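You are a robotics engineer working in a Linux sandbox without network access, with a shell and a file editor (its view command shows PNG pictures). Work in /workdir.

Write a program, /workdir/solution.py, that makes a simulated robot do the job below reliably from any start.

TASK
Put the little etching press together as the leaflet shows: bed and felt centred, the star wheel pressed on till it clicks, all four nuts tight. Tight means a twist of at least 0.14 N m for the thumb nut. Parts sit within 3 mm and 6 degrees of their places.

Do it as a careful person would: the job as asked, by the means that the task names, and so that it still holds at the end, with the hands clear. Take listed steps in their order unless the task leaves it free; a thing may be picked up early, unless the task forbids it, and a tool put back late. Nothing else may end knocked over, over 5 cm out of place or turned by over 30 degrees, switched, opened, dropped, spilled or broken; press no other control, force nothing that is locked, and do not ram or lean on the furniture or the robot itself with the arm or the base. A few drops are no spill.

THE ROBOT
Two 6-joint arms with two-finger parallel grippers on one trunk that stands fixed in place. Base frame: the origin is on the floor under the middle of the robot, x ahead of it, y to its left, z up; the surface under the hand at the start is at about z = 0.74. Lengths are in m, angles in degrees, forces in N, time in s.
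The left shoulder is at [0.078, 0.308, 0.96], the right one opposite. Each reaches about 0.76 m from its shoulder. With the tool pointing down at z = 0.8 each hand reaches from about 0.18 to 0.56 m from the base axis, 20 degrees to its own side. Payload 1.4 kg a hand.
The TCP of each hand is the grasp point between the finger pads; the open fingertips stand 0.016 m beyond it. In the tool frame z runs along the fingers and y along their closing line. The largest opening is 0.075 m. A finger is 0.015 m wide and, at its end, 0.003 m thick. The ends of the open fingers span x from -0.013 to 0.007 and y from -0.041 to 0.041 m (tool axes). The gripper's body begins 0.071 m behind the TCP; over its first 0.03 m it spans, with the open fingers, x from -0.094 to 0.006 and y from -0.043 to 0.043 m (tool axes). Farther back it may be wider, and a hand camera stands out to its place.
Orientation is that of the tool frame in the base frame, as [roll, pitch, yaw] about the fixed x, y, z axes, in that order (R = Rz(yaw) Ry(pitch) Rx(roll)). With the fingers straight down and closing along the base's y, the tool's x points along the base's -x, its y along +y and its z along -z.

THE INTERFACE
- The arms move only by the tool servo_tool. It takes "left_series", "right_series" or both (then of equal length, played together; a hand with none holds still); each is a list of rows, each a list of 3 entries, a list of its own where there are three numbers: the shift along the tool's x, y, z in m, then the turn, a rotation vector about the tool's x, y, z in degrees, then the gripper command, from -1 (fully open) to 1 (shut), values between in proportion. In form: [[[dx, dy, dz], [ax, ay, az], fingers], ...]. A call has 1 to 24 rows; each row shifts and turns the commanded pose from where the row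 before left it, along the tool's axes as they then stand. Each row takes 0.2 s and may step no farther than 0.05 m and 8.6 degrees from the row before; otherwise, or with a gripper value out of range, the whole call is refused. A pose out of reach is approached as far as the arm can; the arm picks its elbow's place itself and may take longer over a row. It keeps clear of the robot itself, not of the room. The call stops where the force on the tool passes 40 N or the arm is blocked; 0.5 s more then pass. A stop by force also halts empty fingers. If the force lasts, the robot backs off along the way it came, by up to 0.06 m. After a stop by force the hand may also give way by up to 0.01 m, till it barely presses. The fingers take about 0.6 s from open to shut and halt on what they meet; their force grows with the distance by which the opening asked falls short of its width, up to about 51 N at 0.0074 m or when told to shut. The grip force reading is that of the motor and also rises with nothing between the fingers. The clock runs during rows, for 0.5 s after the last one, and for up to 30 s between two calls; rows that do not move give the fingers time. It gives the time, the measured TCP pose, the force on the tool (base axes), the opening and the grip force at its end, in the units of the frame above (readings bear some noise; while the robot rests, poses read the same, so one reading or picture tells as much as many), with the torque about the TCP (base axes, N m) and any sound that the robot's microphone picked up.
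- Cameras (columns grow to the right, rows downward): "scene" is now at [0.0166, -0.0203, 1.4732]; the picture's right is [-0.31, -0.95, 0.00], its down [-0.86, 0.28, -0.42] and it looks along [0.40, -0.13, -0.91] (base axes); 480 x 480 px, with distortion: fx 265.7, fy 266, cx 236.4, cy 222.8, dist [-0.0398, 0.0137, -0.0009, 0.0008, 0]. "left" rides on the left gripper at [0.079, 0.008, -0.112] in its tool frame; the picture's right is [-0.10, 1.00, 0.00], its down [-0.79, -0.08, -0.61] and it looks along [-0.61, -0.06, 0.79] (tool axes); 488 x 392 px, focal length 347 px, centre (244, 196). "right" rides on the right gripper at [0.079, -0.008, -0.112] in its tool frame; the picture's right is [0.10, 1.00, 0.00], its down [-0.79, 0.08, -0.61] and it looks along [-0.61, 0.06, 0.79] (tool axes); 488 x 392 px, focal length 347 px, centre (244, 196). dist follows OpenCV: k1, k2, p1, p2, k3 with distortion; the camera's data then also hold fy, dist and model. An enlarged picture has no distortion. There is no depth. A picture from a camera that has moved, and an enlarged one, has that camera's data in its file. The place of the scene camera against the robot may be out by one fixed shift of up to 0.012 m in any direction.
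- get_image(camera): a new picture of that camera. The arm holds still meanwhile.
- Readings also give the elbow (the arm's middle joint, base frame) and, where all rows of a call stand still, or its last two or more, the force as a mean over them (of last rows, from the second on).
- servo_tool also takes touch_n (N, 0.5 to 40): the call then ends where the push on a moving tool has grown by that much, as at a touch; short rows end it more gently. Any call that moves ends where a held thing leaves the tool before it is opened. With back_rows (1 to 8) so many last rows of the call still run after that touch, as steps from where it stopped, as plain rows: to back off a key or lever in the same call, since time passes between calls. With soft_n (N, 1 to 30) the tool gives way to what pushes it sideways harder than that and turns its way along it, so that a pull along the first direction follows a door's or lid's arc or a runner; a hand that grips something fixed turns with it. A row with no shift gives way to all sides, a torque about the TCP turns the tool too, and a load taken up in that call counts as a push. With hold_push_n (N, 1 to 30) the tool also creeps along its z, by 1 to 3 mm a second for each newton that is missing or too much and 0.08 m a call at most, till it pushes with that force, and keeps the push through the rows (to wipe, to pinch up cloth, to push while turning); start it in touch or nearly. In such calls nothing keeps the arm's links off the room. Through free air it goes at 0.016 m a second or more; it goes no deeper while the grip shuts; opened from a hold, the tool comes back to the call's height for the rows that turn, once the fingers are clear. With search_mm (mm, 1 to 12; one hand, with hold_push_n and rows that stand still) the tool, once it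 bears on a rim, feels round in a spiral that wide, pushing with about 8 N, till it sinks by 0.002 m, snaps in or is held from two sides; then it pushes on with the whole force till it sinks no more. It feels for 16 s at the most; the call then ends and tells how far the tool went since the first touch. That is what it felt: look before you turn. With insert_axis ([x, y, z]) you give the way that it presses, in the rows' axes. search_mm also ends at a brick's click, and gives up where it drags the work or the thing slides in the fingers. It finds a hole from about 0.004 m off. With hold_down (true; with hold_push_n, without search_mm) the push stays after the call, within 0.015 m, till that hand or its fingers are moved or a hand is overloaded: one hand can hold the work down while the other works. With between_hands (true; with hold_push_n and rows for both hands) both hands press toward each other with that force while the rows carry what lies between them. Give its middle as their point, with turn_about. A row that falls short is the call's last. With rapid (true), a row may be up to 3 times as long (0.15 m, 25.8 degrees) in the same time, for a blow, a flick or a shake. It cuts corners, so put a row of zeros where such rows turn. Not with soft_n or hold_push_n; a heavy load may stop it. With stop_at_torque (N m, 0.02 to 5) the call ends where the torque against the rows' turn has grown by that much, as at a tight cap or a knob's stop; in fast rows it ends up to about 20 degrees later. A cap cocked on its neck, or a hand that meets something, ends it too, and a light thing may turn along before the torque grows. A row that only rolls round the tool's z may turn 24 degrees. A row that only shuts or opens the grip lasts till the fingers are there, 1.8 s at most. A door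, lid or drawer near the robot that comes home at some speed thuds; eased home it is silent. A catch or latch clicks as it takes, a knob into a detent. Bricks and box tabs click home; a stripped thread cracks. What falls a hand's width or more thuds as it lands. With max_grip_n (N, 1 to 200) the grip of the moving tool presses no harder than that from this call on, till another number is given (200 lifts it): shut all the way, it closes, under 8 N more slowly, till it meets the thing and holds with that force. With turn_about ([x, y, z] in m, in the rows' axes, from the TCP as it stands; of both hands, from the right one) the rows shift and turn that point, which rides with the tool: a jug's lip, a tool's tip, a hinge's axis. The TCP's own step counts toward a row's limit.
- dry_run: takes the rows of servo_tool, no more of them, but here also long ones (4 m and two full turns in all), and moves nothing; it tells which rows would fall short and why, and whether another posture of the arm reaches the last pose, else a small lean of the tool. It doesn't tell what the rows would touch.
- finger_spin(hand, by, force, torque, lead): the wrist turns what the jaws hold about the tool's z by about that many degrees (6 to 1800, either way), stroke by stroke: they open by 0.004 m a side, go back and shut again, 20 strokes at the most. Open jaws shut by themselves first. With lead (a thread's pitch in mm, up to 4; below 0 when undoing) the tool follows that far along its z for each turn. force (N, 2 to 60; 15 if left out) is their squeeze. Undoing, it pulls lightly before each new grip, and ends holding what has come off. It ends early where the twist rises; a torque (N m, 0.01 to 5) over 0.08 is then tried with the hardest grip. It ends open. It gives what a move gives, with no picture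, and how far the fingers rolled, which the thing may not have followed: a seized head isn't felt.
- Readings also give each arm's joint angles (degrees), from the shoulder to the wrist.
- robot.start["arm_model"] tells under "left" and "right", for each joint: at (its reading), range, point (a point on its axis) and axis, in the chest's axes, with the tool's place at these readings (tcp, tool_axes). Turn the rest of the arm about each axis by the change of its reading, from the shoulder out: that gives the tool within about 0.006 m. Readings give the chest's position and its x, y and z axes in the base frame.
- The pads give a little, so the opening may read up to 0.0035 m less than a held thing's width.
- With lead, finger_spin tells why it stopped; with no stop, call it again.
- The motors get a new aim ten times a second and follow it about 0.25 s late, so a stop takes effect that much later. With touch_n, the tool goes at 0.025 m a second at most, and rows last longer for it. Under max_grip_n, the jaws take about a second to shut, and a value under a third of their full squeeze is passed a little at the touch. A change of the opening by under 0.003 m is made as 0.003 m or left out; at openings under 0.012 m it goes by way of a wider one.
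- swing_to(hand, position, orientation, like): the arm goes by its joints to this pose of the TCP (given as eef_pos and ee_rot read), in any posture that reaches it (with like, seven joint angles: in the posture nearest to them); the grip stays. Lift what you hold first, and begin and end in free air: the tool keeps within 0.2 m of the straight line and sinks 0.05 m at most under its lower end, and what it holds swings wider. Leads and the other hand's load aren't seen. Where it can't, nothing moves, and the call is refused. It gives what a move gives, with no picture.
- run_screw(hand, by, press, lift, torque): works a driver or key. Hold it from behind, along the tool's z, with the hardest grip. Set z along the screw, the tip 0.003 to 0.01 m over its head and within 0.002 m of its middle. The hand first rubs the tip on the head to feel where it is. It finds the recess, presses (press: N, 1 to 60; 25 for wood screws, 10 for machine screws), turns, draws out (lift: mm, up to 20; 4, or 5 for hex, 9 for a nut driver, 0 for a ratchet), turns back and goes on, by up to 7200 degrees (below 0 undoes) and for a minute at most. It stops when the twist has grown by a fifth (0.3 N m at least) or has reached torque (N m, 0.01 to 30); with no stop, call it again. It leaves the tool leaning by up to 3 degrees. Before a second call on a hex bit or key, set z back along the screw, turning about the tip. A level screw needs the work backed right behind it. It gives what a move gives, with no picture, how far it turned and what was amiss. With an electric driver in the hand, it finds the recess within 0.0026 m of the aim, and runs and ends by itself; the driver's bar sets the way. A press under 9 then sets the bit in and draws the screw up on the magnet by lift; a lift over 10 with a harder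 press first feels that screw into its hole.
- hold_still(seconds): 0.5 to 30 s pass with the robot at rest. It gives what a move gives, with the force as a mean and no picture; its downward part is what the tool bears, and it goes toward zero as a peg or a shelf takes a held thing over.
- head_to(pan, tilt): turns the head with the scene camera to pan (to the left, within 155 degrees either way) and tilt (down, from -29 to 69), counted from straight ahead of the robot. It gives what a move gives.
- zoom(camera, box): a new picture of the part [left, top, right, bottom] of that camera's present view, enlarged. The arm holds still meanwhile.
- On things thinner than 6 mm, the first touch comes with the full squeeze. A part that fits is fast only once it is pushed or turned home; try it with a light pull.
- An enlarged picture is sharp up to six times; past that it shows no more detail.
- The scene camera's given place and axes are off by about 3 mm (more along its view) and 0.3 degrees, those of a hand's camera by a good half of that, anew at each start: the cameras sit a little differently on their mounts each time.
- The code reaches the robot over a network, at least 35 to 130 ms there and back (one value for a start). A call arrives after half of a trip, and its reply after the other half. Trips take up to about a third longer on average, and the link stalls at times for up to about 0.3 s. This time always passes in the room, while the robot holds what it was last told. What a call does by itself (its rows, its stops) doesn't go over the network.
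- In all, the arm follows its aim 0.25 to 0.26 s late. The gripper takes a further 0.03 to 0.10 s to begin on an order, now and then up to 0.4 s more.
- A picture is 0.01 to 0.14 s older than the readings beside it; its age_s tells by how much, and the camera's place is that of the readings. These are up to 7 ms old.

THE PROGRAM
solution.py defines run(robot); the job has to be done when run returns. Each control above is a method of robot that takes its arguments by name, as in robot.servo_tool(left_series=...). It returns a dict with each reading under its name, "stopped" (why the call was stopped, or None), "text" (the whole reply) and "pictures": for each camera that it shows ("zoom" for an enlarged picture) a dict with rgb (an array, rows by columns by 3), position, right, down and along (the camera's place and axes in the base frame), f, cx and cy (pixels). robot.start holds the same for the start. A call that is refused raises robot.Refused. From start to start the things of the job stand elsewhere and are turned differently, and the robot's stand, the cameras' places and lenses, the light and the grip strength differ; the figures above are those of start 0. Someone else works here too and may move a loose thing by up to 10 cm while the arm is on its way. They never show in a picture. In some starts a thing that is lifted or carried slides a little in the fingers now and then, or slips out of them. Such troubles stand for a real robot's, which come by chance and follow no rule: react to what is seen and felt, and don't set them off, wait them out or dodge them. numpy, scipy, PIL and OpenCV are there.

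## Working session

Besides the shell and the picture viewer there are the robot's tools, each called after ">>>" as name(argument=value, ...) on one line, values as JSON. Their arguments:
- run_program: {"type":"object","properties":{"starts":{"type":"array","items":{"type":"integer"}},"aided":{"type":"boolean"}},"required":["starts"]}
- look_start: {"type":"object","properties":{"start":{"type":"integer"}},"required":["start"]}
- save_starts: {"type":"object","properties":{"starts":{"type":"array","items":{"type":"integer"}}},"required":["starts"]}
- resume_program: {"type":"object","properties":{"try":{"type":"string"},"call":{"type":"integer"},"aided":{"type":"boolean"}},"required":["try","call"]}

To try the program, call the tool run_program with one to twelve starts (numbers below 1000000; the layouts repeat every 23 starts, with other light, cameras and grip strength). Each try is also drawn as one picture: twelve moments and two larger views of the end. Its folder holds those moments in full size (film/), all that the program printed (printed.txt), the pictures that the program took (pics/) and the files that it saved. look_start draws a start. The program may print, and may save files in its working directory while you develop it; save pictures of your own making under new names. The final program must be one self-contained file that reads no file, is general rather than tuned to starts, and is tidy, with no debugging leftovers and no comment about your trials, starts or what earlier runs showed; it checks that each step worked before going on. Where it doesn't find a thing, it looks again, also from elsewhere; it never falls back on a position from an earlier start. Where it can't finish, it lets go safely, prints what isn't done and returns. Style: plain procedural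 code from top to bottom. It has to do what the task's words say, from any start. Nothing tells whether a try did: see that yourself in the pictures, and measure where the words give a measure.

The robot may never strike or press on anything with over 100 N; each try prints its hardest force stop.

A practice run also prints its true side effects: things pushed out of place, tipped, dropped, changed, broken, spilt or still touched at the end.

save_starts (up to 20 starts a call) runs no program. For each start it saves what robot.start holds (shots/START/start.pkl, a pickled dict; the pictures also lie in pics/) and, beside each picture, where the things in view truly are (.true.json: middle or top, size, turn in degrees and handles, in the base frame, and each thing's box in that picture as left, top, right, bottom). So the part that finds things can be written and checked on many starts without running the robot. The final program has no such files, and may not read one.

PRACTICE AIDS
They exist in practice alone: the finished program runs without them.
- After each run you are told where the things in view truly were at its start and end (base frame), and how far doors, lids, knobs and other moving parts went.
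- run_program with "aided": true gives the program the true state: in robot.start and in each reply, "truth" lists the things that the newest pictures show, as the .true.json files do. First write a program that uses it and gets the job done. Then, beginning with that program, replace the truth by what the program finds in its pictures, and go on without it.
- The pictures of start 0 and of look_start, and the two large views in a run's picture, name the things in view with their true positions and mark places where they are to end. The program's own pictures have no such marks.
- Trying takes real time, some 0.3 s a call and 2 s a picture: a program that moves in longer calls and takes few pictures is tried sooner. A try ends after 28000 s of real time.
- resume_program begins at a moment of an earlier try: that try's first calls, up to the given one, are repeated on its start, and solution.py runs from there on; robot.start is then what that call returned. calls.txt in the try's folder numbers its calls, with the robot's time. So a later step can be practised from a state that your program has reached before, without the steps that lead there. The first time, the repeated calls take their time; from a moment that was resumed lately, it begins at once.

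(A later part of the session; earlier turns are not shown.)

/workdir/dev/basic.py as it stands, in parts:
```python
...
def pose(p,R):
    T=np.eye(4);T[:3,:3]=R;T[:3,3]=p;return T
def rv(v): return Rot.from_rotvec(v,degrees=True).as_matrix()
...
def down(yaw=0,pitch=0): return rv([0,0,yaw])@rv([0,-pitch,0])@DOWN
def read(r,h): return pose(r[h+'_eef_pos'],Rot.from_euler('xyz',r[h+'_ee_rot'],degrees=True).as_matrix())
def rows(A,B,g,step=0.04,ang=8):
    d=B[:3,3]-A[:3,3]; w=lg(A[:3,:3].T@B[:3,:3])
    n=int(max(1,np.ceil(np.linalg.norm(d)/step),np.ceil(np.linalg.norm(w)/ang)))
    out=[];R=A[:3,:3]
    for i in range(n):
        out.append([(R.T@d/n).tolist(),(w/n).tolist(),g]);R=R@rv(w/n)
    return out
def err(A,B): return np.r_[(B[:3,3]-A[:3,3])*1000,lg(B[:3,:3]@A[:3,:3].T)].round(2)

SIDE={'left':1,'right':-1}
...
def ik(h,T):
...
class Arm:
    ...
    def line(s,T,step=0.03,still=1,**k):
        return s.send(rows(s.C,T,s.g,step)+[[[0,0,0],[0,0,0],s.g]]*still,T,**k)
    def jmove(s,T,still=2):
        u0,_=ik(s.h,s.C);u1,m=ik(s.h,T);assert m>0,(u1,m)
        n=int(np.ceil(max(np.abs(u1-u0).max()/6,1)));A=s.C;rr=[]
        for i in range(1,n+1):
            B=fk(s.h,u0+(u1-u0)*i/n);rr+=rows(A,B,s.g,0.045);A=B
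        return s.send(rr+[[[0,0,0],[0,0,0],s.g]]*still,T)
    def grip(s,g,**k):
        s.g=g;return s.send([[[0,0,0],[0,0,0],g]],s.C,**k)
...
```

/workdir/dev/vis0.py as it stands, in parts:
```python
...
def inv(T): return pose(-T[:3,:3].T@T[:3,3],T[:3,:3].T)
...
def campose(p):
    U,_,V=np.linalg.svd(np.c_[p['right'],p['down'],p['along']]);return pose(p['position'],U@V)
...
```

View /tmp/a.png

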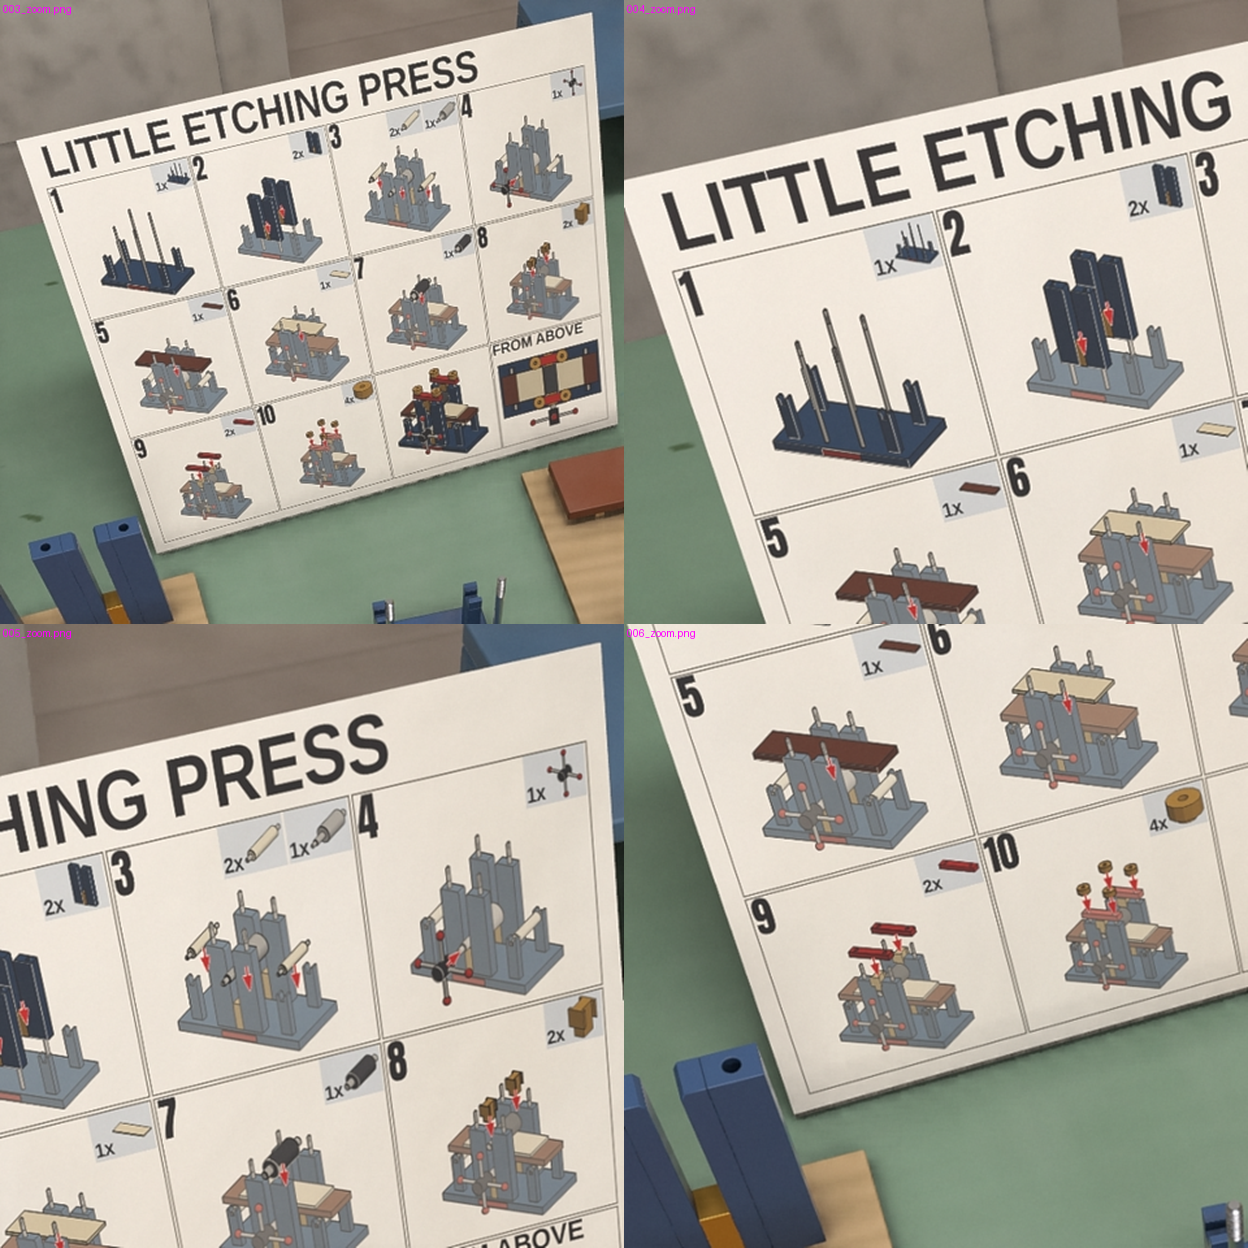

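```bash
cd /workdir && cat runs/003_start0/pics/009_zoom.json; echo; cat runs/003_start0/pics/010_zoom.json; echo; cat runs/003_start0/pics/002_scene.json; echo; python3 - <<'E'
import pickle,sys
sys.path.insert(0,'dev')
from basic import *
tr,log=pickle.load(open('runs/007_start5/log.pkl','rb'))
h,r,q,d=log[3]
print({k:v for k,v in r.items() if k not in('text','truth','pictures')})
print(r['text'])
print({k:v for k,v in q['pictures'][h].items() if k!='rgb'})
from vis0 import *
X=pose([0.079,0.00775*SIDE[h],-0.112],rv([-28.42,-31.35,91.77] if h=='left' else [-30.56,-27.70,81.1]))
u0=log[0][3]['u'].copy();u0[0]-=0.36
for h,r,q,d in log[:76]:
    a=ik(h,read(r,h))[0];b=ik(h,campose(q['pictures'][h])@inv(X))[0]
    if d['j'] in (0,2,3): print(d['j'],d['k'],(d['u']-u0).round(2)[d['j']],(b-u0).round(2),(b-a).round(2))
E
```

```text
{"position": [0.0166, -0.0203, 1.4732], "right": [-0.3081, -0.9514, 0.0], "down": [-0.8619, 0.2791, -0.4233], "along": [0.4027, -0.1304, -0.906], "f": 1251.3, "cx": 675.3, "cy": 372.1, "age_s": 0.02}
{"position": [0.0166, -0.0203, 1.4732], "right": [-0.3081, -0.9514, 0.0], "down": [-0.8619, 0.2791, -0.4233], "along": [0.4027, -0.1304, -0.906], "f": 1391.6, "cx": 697.2, "cy": 148.4, "age_s": 0.047}
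{"position": [0.0166, -0.0203, 1.4732], "right": [-0.3081, -0.9513, 0.0], "down": [-0.8619, 0.2792, -0.4233], "along": [0.4027, -0.1304, -0.906], "f": 265.7, "cx": 236.4, "cy": 222.8, "fy": 266.0, "dist": [-0.0398, 0.0137, -0.0009, 0.0008, 0], "model": "radial", "age_s": 0.039}
{'stopped': None, 'time': 15.2, 'left_eef_pos': [0.1987, 0.4982, 0.9999], 'left_ee_rot': [179.9, 9.3, -139.6], 'left_force': [0.7, 0.6, 0.5], 'left_torque': [-0.01, 0.01, 0.04], 'left_opening': 0.0751, 'left_grasp_force': 0.2, 'left_joint angles': [-54.1, -5.5, 0.0, 104.4, 72.0, 87.9, -13.5], 'left_elbow': [0.057, 0.2961, 1.2229], 'right_eef_pos': [0.4075, -0.1333, 0.9292], 'right_ee_rot': [178.0, 4.7, -176.1], 'right_force': [-1.8, -1.0, -0.4], 'right_torque': [0.05, 0.0, -0.02], 'right_opening': 0.0751, 'right_grasp_force': 0.1, 'right_joint angles': [23.3, 30.3, 0.0, 77.0, 67.6, 89.6, 19.3], 'right_elbow': [0.2009, -0.2391, 1.1879], "right joints allow a turn about the tool's z of": [100.0, -140.0], 'chest position': [0.0002, -0.0002, 0.96], 'chest axes': [[1.0, 0.0, 0.0], [0.0, 1.0, 0.0], [0.0, 0.0, 1.0]], 'head pan, tilt': [-13.7, 60.4]}
time: 15.2
left_eef_pos: [0.1987, 0.4982, 0.9999]
left_ee_rot: [179.9, 9.3, -139.6]
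left_force: [0.7, 0.6, 0.5]
left_torque: [-0.01, 0.01, 0.04]
left_opening: 0.0751
left_grasp_force: 0.2
left_joint angles: [-54.1, -5.5, 0.0, 104.4, 72.0, 87.9, -13.5]
left_elbow: [0.057, 0.2961, 1.2229]
right_eef_pos: [0.4075, -0.1333, 0.9292]
right_ee_rot: [178.0, 4.7, -176.1]
right_force: [-1.8, -1.0, -0.4]
right_torque: [0.05, 0.0, -0.02]
right_opening: 0.0751
right_grasp_force: 0.1
right_joint angles: [23.3, 30.3, 0.0, 77.0, 67.6, 89.6, 19.3]
right_elbow: [0.2009, -0.2391, 1.1879]
right joints allow a turn about the tool's z of: [100.0, -140.0]
chest position: [0.0002, -0.0002, 0.96]
chest axes: [[1.0, 0.0, 0.0], [0.0, 1.0, 0.0], [0.0, 0.0, 1.0]]
head pan, tilt: [-13.7, 60.4]
{'position': array([ 0.3206, -0.1502,  1.0338]), 'right': array([-0.169 ,  0.9852,  0.0292]), 'down': array([0.7288, 0.105 , 0.6766]), 'along': array([ 0.6635,  0.1357, -0.7358]), 'f': 347.2, 'cx': 244.0, 'cy': 196.0, 'age_s': 0.08}
0 3 0.36 [ 0.54  0.11 -0.21  0.19 -0.46  0.08] [ 0.08  0.1  -0.04 -0.06 -0.13  0.01]
0 6 0.72 [ 0.84  0.18 -0.31  0.08 -0.45  0.08] [ 0.14  0.11 -0.12 -0.02 -0.06  0.07]
0 5 0.6 [ 0.83  0.35 -0.57  0.08 -0.39  0.06] [ 0.08  0.    0.02 -0.07 -0.12  0.1 ]
0 4 0.48 [ 0.72  0.42 -0.62  0.07 -0.4   0.05] [ 0.09  0.06 -0.04 -0.06 -0.14  0.02]
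0 3 0.36 [ 0.55  0.29 -0.31  0.05 -0.31  0.07] [ 0.08  0.07 -0.09  0.03 -0.1   0.09]
0 2 0.24 [ 0.55  0.3  -0.31  0.06 -0.31  0.07] [ 0.1   0.08 -0.13  0.06 -0.1   0.1 ]
0 1 0.12 [ 0.41  0.31 -0.23  0.09 -0.3   0.05] [ 0.1   0.09 -0.07  0.03 -0.06  0.02]
0 0 0.0 [ 0.31  0.3  -0.12  0.04 -0.3   0.06] [ 0.08  0.02  0.04 -0.1  -0.12  0.02]
0 -1 -0.12 [ 0.17  0.33 -0.18  0.15 -0.3   0.04] [ 0.08  0.14 -0.25  0.15 -0.12  0.03]
0 -2 -0.24 [-0.04  0.22  0.21 -0.03 -0.3   0.12] [ 0.18  0.08  0.01 -0.13 -0.06  0.12]
0 -3 -0.36 [-0.2   0.22  0.25  0.03 -0.29  0.08] [ 0.08  0.02  0.01 -0.11 -0.11  0.03]
0 -2 -0.24 [-0.07  0.17  0.21  0.07 -0.29  0.09] [ 0.08  0.07 -0.11  0.02 -0.14  0.01]
0 -1 -0.12 [ 0.05  0.2   0.26  0.03 -0.3   0.06] [ 0.06  0.02  0.12 -0.12 -0.15  0.04]
0 0 0.0 [ 0.05  0.19  0.26  0.03 -0.29  0.06] [ 0.06  0.02  0.12 -0.13 -0.14  0.04]
0 1 0.12 [ 0.22  0.21  0.01 -0.01 -0.3   0.06] [ 0.07 -0.01  0.09 -0.12 -0.13 -0.01]
0 2 0.24 [ 0.29  0.17  0.08 -0.01 -0.3   0.07] [ 0.06  0.03  0.04 -0.08 -0.13  0.02]
0 3 0.36 [ 0.37  0.25 -0.04  0.04 -0.29  0.08] [ 0.08  0.08 -0.09  0.   -0.11  0.07]
0 4 0.48 [ 0.54  0.19  0.01  0.02 -0.27  0.07] [ 0.08  0.    0.05 -0.08 -0.09  0.08]
0 0 0.0 [ 0.1   0.22 -0.38  0.08 -0.32  0.08] [ 0.14  0.05 -0.07  0.03 -0.05  0.12]
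2 3 0.36 [ 0.18  0.22  0.48 -0.07 -0.23  0.07] [ 0.09  0.02  0.02 -0.1  -0.11  0.05]
2 6 0.72 [ 0.02  0.11  1.01 -0.11 -0.31  0.04] [ 0.07  0.08 -0.04 -0.   -0.09  0.06]
2 5 0.6 [ 0.    0.17  0.67 -0.08 -0.31  0.04] [ 0.09  0.04  0.04 -0.07 -0.06  0.1 ]
2 4 0.48 [ 0.02  0.17  0.64 -0.07 -0.31  0.05] [ 0.1   0.01  0.08 -0.1  -0.06  0.1 ]
2 3 0.36 [ 0.07  0.27  0.18 -0.04 -0.3   0.08] [ 0.12  0.07 -0.09 -0.02 -0.06  0.1 ]
2 2 0.24 [-0.09  0.17  0.28 -0.07 -0.32  0.04] [ 0.07  0.03 -0.03  0.03 -0.1   0.08]
2 1 0.12 [-0.06  0.24 -0.14 -0.04 -0.32  0.06] [ 0.08  0.06 -0.12  0.08 -0.11  0.09]
2 0 0.0 [-0.05  0.19 -0.12 -0.07 -0.32  0.09] [ 0.08  0.01 -0.04 -0.   -0.12  0.1 ]
2 -1 -0.12 [-0.05  0.19 -0.12 -0.07 -0.32  0.09] [ 0.09 -0.01 -0.   -0.02 -0.11  0.11]
2 -2 -0.24 [-0.02  0.29 -0.48 -0.1  -0.34  0.04] [ 0.06 -0.03  0.15 -0.13 -0.14  0.01]
2 -3 -0.36 [-0.03  0.34 -0.55 -0.06 -0.34  0.04] [ 0.05  0.02  0.04 -0.05 -0.14  0.01]
2 -2 -0.24 [-0.05  0.27 -0.41 -0.1  -0.34  0.05] [ 0.08 -0.04  0.16 -0.17 -0.1   0.06]
2 -1 -0.12 [-0.01  0.22 -0.16 -0.14 -0.33  0.03] [ 0.08  0.08 -0.05 -0.   -0.06  0.01]
2 0 0.0 [ 0.01  0.17  0.25 -0.07 -0.34  0.08] [ 0.12  0.02  0.01 -0.02 -0.13  0.06]
2 1 0.12 [ 0.01  0.17  0.23 -0.05 -0.34  0.08] [ 0.12  0.02 -0.01 -0.   -0.13  0.06]
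2 2 0.24 [ 0.01  0.22  0.19 -0.01 -0.33  0.08] [ 0.13 -0.06  0.08 -0.07 -0.08  0.08]
2 3 0.36 [ 0.03  0.18  0.45 -0.08 -0.32  0.07] [ 0.06  0.05 -0.05 -0.02 -0.13  0.07]
2 4 0.48 [ 0.    0.15  0.65 -0.12 -0.32  0.06] [ 0.09  0.05  0.02 -0.06 -0.1   0.02]
2 0 0.0 [ 0.12  0.28 -0.28 -0.02 -0.26  0.1 ] [ 0.1   0.05 -0.09 -0.01 -0.05  0.07]
3 3 0.9 [ 0.13  0.17  0.4   0.31 -0.27  0.06] [ 0.08  0.09 -0.03  0.03 -0.11  0.08]
3 6 1.8 [ 0.06  0.1   0.42  1.03 -0.28  0.03] [ 0.14  0.09 -0.12  0.05 -0.08  0.07]
3 5 1.5 [-0.    0.15  0.26  1.18 -0.28  0.03] [ 0.16  0.05 -0.05 -0.02 -0.03  0.15]
3 4 1.2 [ 0.1   0.11  0.28  1.1  -0.25  0.05] [ 0.11  0.01  0.05 -0.08 -0.04  0.11]
3 3 0.9 [ 0.14  0.25 -0.19  1.16 -0.24  0.07] [ 0.13  0.05 -0.03 -0.03 -0.13  0.12]
3 2 0.6 [ 0.17  0.26 -0.25  1.16 -0.23  0.07] [ 0.16  0.05 -0.05 -0.03 -0.03  0.12]
3 1 0.3 [-0.04  0.22 -0.18  0.87 -0.31  0.06] [ 0.08  0.08 -0.07  0.   -0.12  0.04]
3 0 0.0 [-0.07  0.2  -0.25  0.73 -0.33  0.07] [ 0.11  0.07 -0.07  0.03 -0.12  0.02]
3 -1 -0.3 [ 0.04  0.12  0.21 -0.21 -0.28  0.08] [ 0.11  0.08 -0.01 -0.06 -0.05  0.04]
3 -2 -0.6 [ 0.13  0.2   0.02 -0.23 -0.27  0.09] [ 0.12  0.04 -0.03 -0.06 -0.06  0.07]
3 -3 -0.9 [-0.06  0.2   0.02 -0.52 -0.33  0.06] [ 0.08  0.05 -0.02 -0.05 -0.13  0.09]
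3 -2 -0.6 [ 0.14  0.12  0.32 -0.62 -0.26  0.08] [ 0.07  0.04 -0.03 -0.03 -0.13  0.  ]
3 -1 -0.3 [ 0.01  0.2  -0.22 -0.5  -0.3   0.05] [ 0.1   0.05 -0.01 -0.05 -0.07  0.04]
3 0 0.0 [ 0.03  0.2   0.09 -0.34 -0.28  0.06] [ 0.08  0.13 -0.17  0.06 -0.11  0.  ]
3 1 0.3 [ 0.07  0.09  0.32 -0.38 -0.28  0.05] [ 0.05  0.05 -0.02 -0.03 -0.08  0.01]
3 2 0.6 [ 0.05  0.19  0.16  0.19 -0.3   0.03] [ 0.07  0.03  0.03 -0.08 -0.11  0.03]
3 3 0.9 [ 0.13  0.11  0.31  0.2  -0.3   0.06] [ 0.11  0.04  0.01 -0.09 -0.07  0.11]
3 4 1.2 [ 0.08  0.17  0.29  0.73 -0.28  0.05] [ 0.11  0.08 -0.07 -0.03 -0.09  0.04]
3 0 0.0 [ 0.16  0.19  0.06  0.45 -0.26  0.07] [ 0.06  0.12 -0.17  0.06 -0.14  0.05]
```

```bash
cd /workdir && cat > solution.py <<'E'
import sys,os,time,pickle
sys.path.insert(0,'/workdir/dev')
from basic import *
def run(robot):
    L,R=Arm(robot,'left'),Arm(robot,'right')
    park={'left':pose([0.2,0.5,1.0],down(40,10)),'right':pose([0.2,-0.5,1.0],down(-40,10))}
    L.jmove(park['left']);R.jmove(park['right'])
    d=robot.dry_run(right_series=[[[0,0,0],[0,0,0],-1]]);print(d.keys(),d['text'])
    d=robot.dry_run(right_series=[[[0,0,-0.5],[0,0,0],-1]]);print(d['text'])
    tr=[t for t in robot.start['truth'] if t['name']=='press bed'][0]
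    P=np.array(tr['centre'])+[-0.27,0.15,0];P[2]=0.80;print(P)
    T=pose(P,down(20,10));R.grip(1);R.jmove(pose(P+[0,0,0.1],down(20,10)));r=R.line(T,still=2);print('hover',err(T,R.T()),r['right_force'],r['text'][-300:])
    rng=np.random.default_rng(0)
    for trial in range(3):
      for k in range(4):
        R.line(pose(P+[0,0,0.015],T[:3,:3]));r=R.line(T,step=0.004,still=2);print('rep',err(T,R.T()),r['right_force'])
      T=pose(P+rng.normal(size=3)*0.001,T[:3,:3]);P=T[:3,3]
    for tn in (2,4,8):
        r=robot.servo_tool(right_series=rows(R.C,pose(P-[0,0,0.07],T[:3,:3]),1,0.005),touch_n=tn)
        print('touch',tn,r['stopped'],r['time'],r['right_eef_pos'],r['right_force'],r['text'][:300].split('time')[0])
        R.C=R.T();r=R.line(R.C,still=3);print(' still',r['right_eef_pos'],r['right_force'])
        if tn==8:
            for k in range(4):
                r=R.line(pose(R.C[:3,3]-[0,0,0.003],R.C[:3,:3]),still=3);print('  push',r['right_eef_pos'],r['right_ee_rot'],r['right_force'])
        r=R.line(T,still=2);print(' back',err(T,R.T()),r['right_force'])
    R.line(pose(P+[0,0,0.08],down(20,0)));R.grip(0)
    r=robot.finger_spin(hand='right',by=200,lead=1.0,torque=0.2);print(r['text'])
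    r=robot.finger_spin(hand='right',by=-200);print(r['text'])
E
```

```text
(no output)
```

>>> run_program(starts=[0], aided=true)

```text
start 0: the program ran to its end; ended at 74 s after 48 calls; force stops 1, the hardest at 43 N; side effects: none; picture: runs/008_start0/film.png
truly, at the start (base frame, m): press base middle [0.382, -0.159, 0.817], turned -4.0 degrees; side cheek middle [0.555, 0.17, 0.805], turned -90.0 degrees; pressure block middle [0.381, 0.218, 0.763], turned 144.0 degrees; bridge bar middle [0.475, 0.17, 0.762], turned -90.0 degrees; guide roller middle [0.4, 0.08, 0.756], turned -90.0 degrees; side cheek middle [0.555, 0.06, 0.805], turned -90.0 degrees; pressure block middle [0.295, 0.095, 0.763], turned -94.0 degrees; bridge bar middle [0.475, 0.06, 0.762], turned -90.0 degrees; guide roller middle [0.4, 0.028, 0.756], turned -90.0 degrees; long drive roller middle [0.38, -0.327, 0.764], turned -93.0 degrees; black top roller middle [0.389, -0.389, 0.764], turned -93.0 degrees; press bed middle [0.56, -0.415, 0.762], turned -93.0 degrees; press felt middle [0.476, -0.441, 0.759], turned -93.0 degrees; star wheel middle [0.321, -0.507, 0.765], turned 99.0 degrees; thumb nut middle [0.297, 0.223, 0.756], turned 25.0 degrees; thumb nut middle [0.295, 0.171, 0.756], turned -135.0 degrees
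truly, at the end (base frame, m): press base middle [0.382, -0.159, 0.817], turned -4.0 degrees; side cheek middle [0.555, 0.17, 0.805], turned -90.0 degrees; pressure block middle [0.381, 0.218, 0.763], turned 144.0 degrees; bridge bar middle [0.475, 0.17, 0.762], turned -90.0 degrees; guide roller middle [0.4, 0.08, 0.756], turned -90.0 degrees; side cheek middle [0.555, 0.06, 0.805], turned -90.0 degrees; pressure block middle [0.295, 0.095, 0.763], turned -94.0 degrees; bridge bar middle [0.475, 0.06, 0.762], turned -90.0 degrees; guide roller middle [0.4, 0.028, 0.756], turned -90.0 degrees; long drive roller middle [0.38, -0.327, 0.764], turned -93.0 degrees; black top roller middle [0.389, -0.389, 0.764], turned -93.0 degrees; press bed middle [0.56, -0.415, 0.762], turned -93.0 degrees; press felt middle [0.476, -0.441, 0.759], turned -93.0 degrees; star wheel middle [0.321, -0.507, 0.765], turned 99.0 degrees; thumb nut middle [0.297, 0.223, 0.756], turned 25.0 degrees; thumb nut middle [0.295, 0.171, 0.756], turned -135.0 degrees
was asked; the commanded pose now lies on the row's line, as far along as the tool got 57.3 [0.2886, -0.2656, 0.7576] [1.6, -0.7, 1.8] 
 still [0.2886, -0.2656, 0.7576] [1.7, -0.4, 2.3]
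  push [0.2885, -0.2659, 0.7568] [-179.8, 9.0, -159.8] [0.2, -0.6, 12.4]
  push [0.2871, -0.2662, 0.7556] [-179.8, 8.7, -159.8] [-1.1, 0.5, 29.3]
  push [0.2842, -0.2664, 0.7533] [-179.9, 7.9, -159.7] [-1.1, -0.5, 31.9]
STOP stopped in row 3 (right hand): the force on the tool passed its limit at 43 N (the readings are from after the stop); the commanded pose is now the measured one []
  push [0.2875, -0.265, 0.7562] [-179.9, 8.4, -159.9] [0.7, 1.9, 24.0]
 back [-2.93 -0.28 -4.4  -0.55  0.65  0.25] [0.0, -0.3, -2.5]
time: 71.7
left_eef_pos: [0.1974, 0.5016, 0.9991]
left_ee_rot: [179.8, 9.5, -140.4]
left_force: [-0.7, 1.7, 0.0]
left_mean force: [0.18, -0.03, -0.12]
left_torque: [-0.01, -0.02, 0.01]
left_opening: 0.075
left_grasp_force: 0.1
left_joint angles: [-54.6, -5.3, 0.0, 104.3, 71.7, 87.7, -14.8]
left_elbow: [0.058, 0.297, 1.223]
right_eef_pos: [0.2898, -0.2642, 0.876]
right_ee_rot: [179.6, -0.4, -159.2]
right_force: [-1.3, -0.6, -0.9]
right_mean force: [-1.5, -0.63, -0.34]
right_torque: [0.03, 0.0, 0.04]
right_opening: 0.0
right_grasp_force: 29.8
right_joint angles: [10.5, 6.3, 0.0, 122.4, 51.8, 89.6, -10.3]
right_elbow: [0.1079, -0.2908, 1.2221]
chest position: [0.0001, 0.0001, 0.9598]
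chest axes: [[1.0, 0.0, 0.0], [0.0, 1.0, 0.0], [0.0, 0.0, 1.0]]
head pan, tilt: [-17.9, 65.0]
stops so far: 1, the hardest at 43 N
fingers rolled: 0.0
strokes: 0
stopped: the jaws are shut, and hold nothing
time: 73.7
left_eef_pos: [0.1974, 0.5016, 0.9991]
left_ee_rot: [179.8, 9.5, -140.4]
left_force: [0.2, -0.3, 1.3]
left_mean force: [0.13, -0.17, 0.01]
left_torque: [0.03, -0.01, 0.0]
left_opening: 0.075
left_grasp_force: 0.0
left_joint angles: [-54.6, -5.3, 0.0, 104.3, 71.7, 87.7, -14.8]
left_elbow: [0.058, 0.297, 1.223]
right_eef_pos: [0.2898, -0.2642, 0.8761]
right_ee_rot: [179.6, -0.4, -159.2]
right_force: [-1.7, -0.3, 0.3]
right_mean force: [-1.04, -0.42, -0.29]
right_torque: [0.02, 0.0, 0.04]
right_opening: 0.0
right_grasp_force: 29.8
right_joint angles: [10.5, 6.4, 0.0, 122.4, 51.8, 89.6, -10.3]
right_elbow: [0.1079, -0.2908, 1.2221]
chest position: [0.0001, 0.0001, 0.9598]
chest axes: [[1.0, 0.0, 0.0], [0.0, 1.0, 0.0], [0.0, 0.0, 1.0]]
head pan, tilt: [-17.9, 65.0]
stops so far: 1, the hardest at 43 N
fingers rolled: 0.0
strokes: 0
stopped: the jaws are shut, and hold nothing
```

```bash
cd /workdir && head -c 5500 runs/008_start0/printed.txt | cut -c1-420
```

```text
dict_keys(['stopped', 'text', 'every row is in reach', 'truth', 'pictures']) every row is in reach
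right hand would fall short: row 1 (row 1: joint 4 at its end (1 is at the shoulder); short by 0.431 m and 0.0 degrees; no clear posture reaches the last pose from here)
[ 0.29  -0.265  0.8  ]
hover [-2.6  -1.   -1.3   0.17  0.38  0.25] [-1.0, 0.6, 1.1] 
right_joint angles: [9.0, 7.5, 0.0, 141.3, 21.7, 87.9, -11.0]
right_elbow: [0.1141, -0.291, 1.2218]
right joints allow a turn about the tool's z of: [140.0, -110.0]
chest position: [0.0001, 0.0001, 0.9598]
chest axes: [[1.0, 0.0, 0.0], [0.0, 1.0, 0.0], [0.0, 0.0, 1.0]]
head pan, tilt: [-17.9, 65.0]
rep [-0.4  -0.2  -0.2   0.12  0.26  0.23] [0.5, -0.3, 0.6]
rep [-0.4  -1.    1.3   0.15  0.16  0.13] [0.4, -0.8, 1.4]
rep [-1.7   0.5   0.8   0.12  0.26  0.53] [-0.8, -0.1, 2.0]
rep [-2.    0.3   0.3   0.12  0.26  0.53] [-0.7, 0.2, 1.5]
rep [-1.73 -0.37  1.06  0.15  0.16  0.33] [-0.3, -0.8, 1.3]
rep [-1.83 -0.47  1.46  0.15  0.16  0.33] [-0.2, 0.3, 2.3]
rep [-2.13 -0.37  0.26  0.12  0.26  0.33] [0.0, -0.2, 1.5]
rep [-1.23  0.03  0.26  0.12  0.26  0.33] [-0.5, 0.9, 0.8]
rep [-1.43  0.57  0.4   0.15  0.16  0.43] [0.5, 0.2, 1.5]
rep [-2.23 -0.33  1.6   0.15  0.16  0.23] [-0.4, 0.6, 2.0]
rep [-2.83  0.07  0.9   0.12  0.26  0.33] [-0.1, 0.0, 2.0]
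rep [-2.73 -1.23  0.7   0.12  0.26  0.13] [0.0, -0.3, 1.4]
touch 2 stopped in row 12 (right hand): the force on the tool changed by as much as was asked; the commanded pose now lies on the row's line, as far along as the tool got 48.2 [0.287, -0.2666, 0.7573] [1.8, 0.3, 4.1] 
 still [0.2871, -0.2662, 0.7574] [-0.3, -0.1, 2.1]
 back [ -4.23  -0.78 -42.9   -0.38   1.03   0.3 ] [1.6, 0.0, 7.9]
touch 4 stopped in row 2 (right hand): the force on the tool changed by as much as was asked; the commanded pose now lies on the row's line, as far along as the tool got 51.8 [0.2872, -0.2656, 0.7575] [2.3, 0.3, 4.4] 
 still [0.2872, -0.2656, 0.7575] [1.7, 0.2, 3.5]
 back [-0.23 -1.78 -2.1  -0.37 -0.14  0.03] [0.2, 1.0, -1.7]
touch 8 stopped in row 11 (right hand): the force on the tool changed by as much as was asked; the commanded pose now lies on the row's line, as far along as the tool got 57.3 [0.2886, -0.2656, 0.7576] [1.6, -0.7, 1.8] 
 still [0.2886, -0.2656, 0.7576] [1.7, -0.4, 2.3]
  push [0.2885, -0.2659, 0.7568] [-179.8, 9.0, -159.8] [0.2, -0.6, 12.4]
  push [0.2871, -0.2662, 0.7556] [-179.8, 8.7, -159.8] [-1.1, 0.5, 29.3]
  push [0.2842, -0.2664, 0.7533] [-179.9, 7.9, -159.7] [-1.1, -0.5, 31.9]
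STOP stopped in row 3 (right hand): the force on the tool passed its limit at 43 N (the readings are from after the stop); the commanded pose is now the measured one []
  push [0.2875, -0.265, 0.7562] [-179.9, 8.4, -159.9] [0.7, 1.9, 24.0]
 back [-2.93 -0.28 -4.4  -0.55  0.65  0.25] [0.0, -0.3, -2.5]
time: 71.7
left_eef_pos: [0.1974, 0.5016, 0.9991]
left_ee_rot: [179.8, 9.5, -140.4]
left_force: [-0.7, 1.7, 0.0]
left_mean force: [0.18, -0.03, -0.12]
left_torque: [-0.01, -0.02, 0.01]
left_opening: 0.075
left_grasp_force: 0.1
left_joint angles: [-54.6, -5.3, 0.0, 104.3, 71.7, 87.7, -14.8]
left_elbow: [0.058, 0.297, 1.223]
right_eef_pos: [0.2898, -0.2642, 0.876]
right_ee_rot: [179.6, -0.4, -159.2]
right_force: [-1.3, -0.6, -0.9]
right_mean force: [-1.5, -0.63, -0.34]
right_torque: [0.03, 0.0, 0.04]
right_opening: 0.0
right_grasp_force: 29.8
right_joint angles: [10.5, 6.3, 0.0, 122.4, 51.8, 89.6, -10.3]
right_elbow: [0.1079, -0.2908, 1.2221]
chest position: [0.0001, 0.0001, 0.9598]
chest axes: [[1.0, 0.0, 0.0], [0.0, 1.0, 0.0], [0.0, 0.0, 1.0]]
head pan, tilt: [-17.9, 65.0]
stops so far: 1, the hardest at 43 N
fingers rolled: 0.0
strokes: 0
stopped: the jaws are shut, and hold nothing
time: 73.7
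left_eef_pos: [0.1974, 0.5016, 0.9991]
left_ee_rot: [179.8, 9.5, -140.4]
left_force: [0.2, -0.3, 1.3]
left_mean force: [0.13, -0.17, 0.01]
left_torque: [0.03, -0.01, 0.0]
left_opening: 0.075
left_grasp_force: 0.0
left_joint angles: [-54.6, -5.3, 0.0, 104.3, 71.7, 87.7, -14.8]
left_elbow: [0.058, 0.297, 1.223]
right_eef_pos: [0.2898, -0.2642, 0.8761]
right_ee_rot: [179.6, -0.4, -159.2]
right_force: [-1.7, -0.3, 0.3]
right_mean force: [-1.04, -0.42, -0.29]
right_torque: [0.02, 0.0, 0.04]
right_opening: 0.0
right_grasp_force: 29.8
right_joint angles: [10.5, 6.4, 0.0, 122.4, 51.8, 89.6, -10.3]
right_elbow: [0.1079, -0.2908, 1.2221]
chest position: [0.0001, 0.0001, 0.9598]
chest axes: [[1.0, 0.0, 0.0], [0.0, 1.0, 0.0], [0.0, 0.0, 1.0]]
head pan, tilt: [-17.9, 65.0]
stops so far: 1, the hardest at 43 N
fingers rolled: 0.0
strokes: 0
stopped: the jaws are shut, and hold nothing
```

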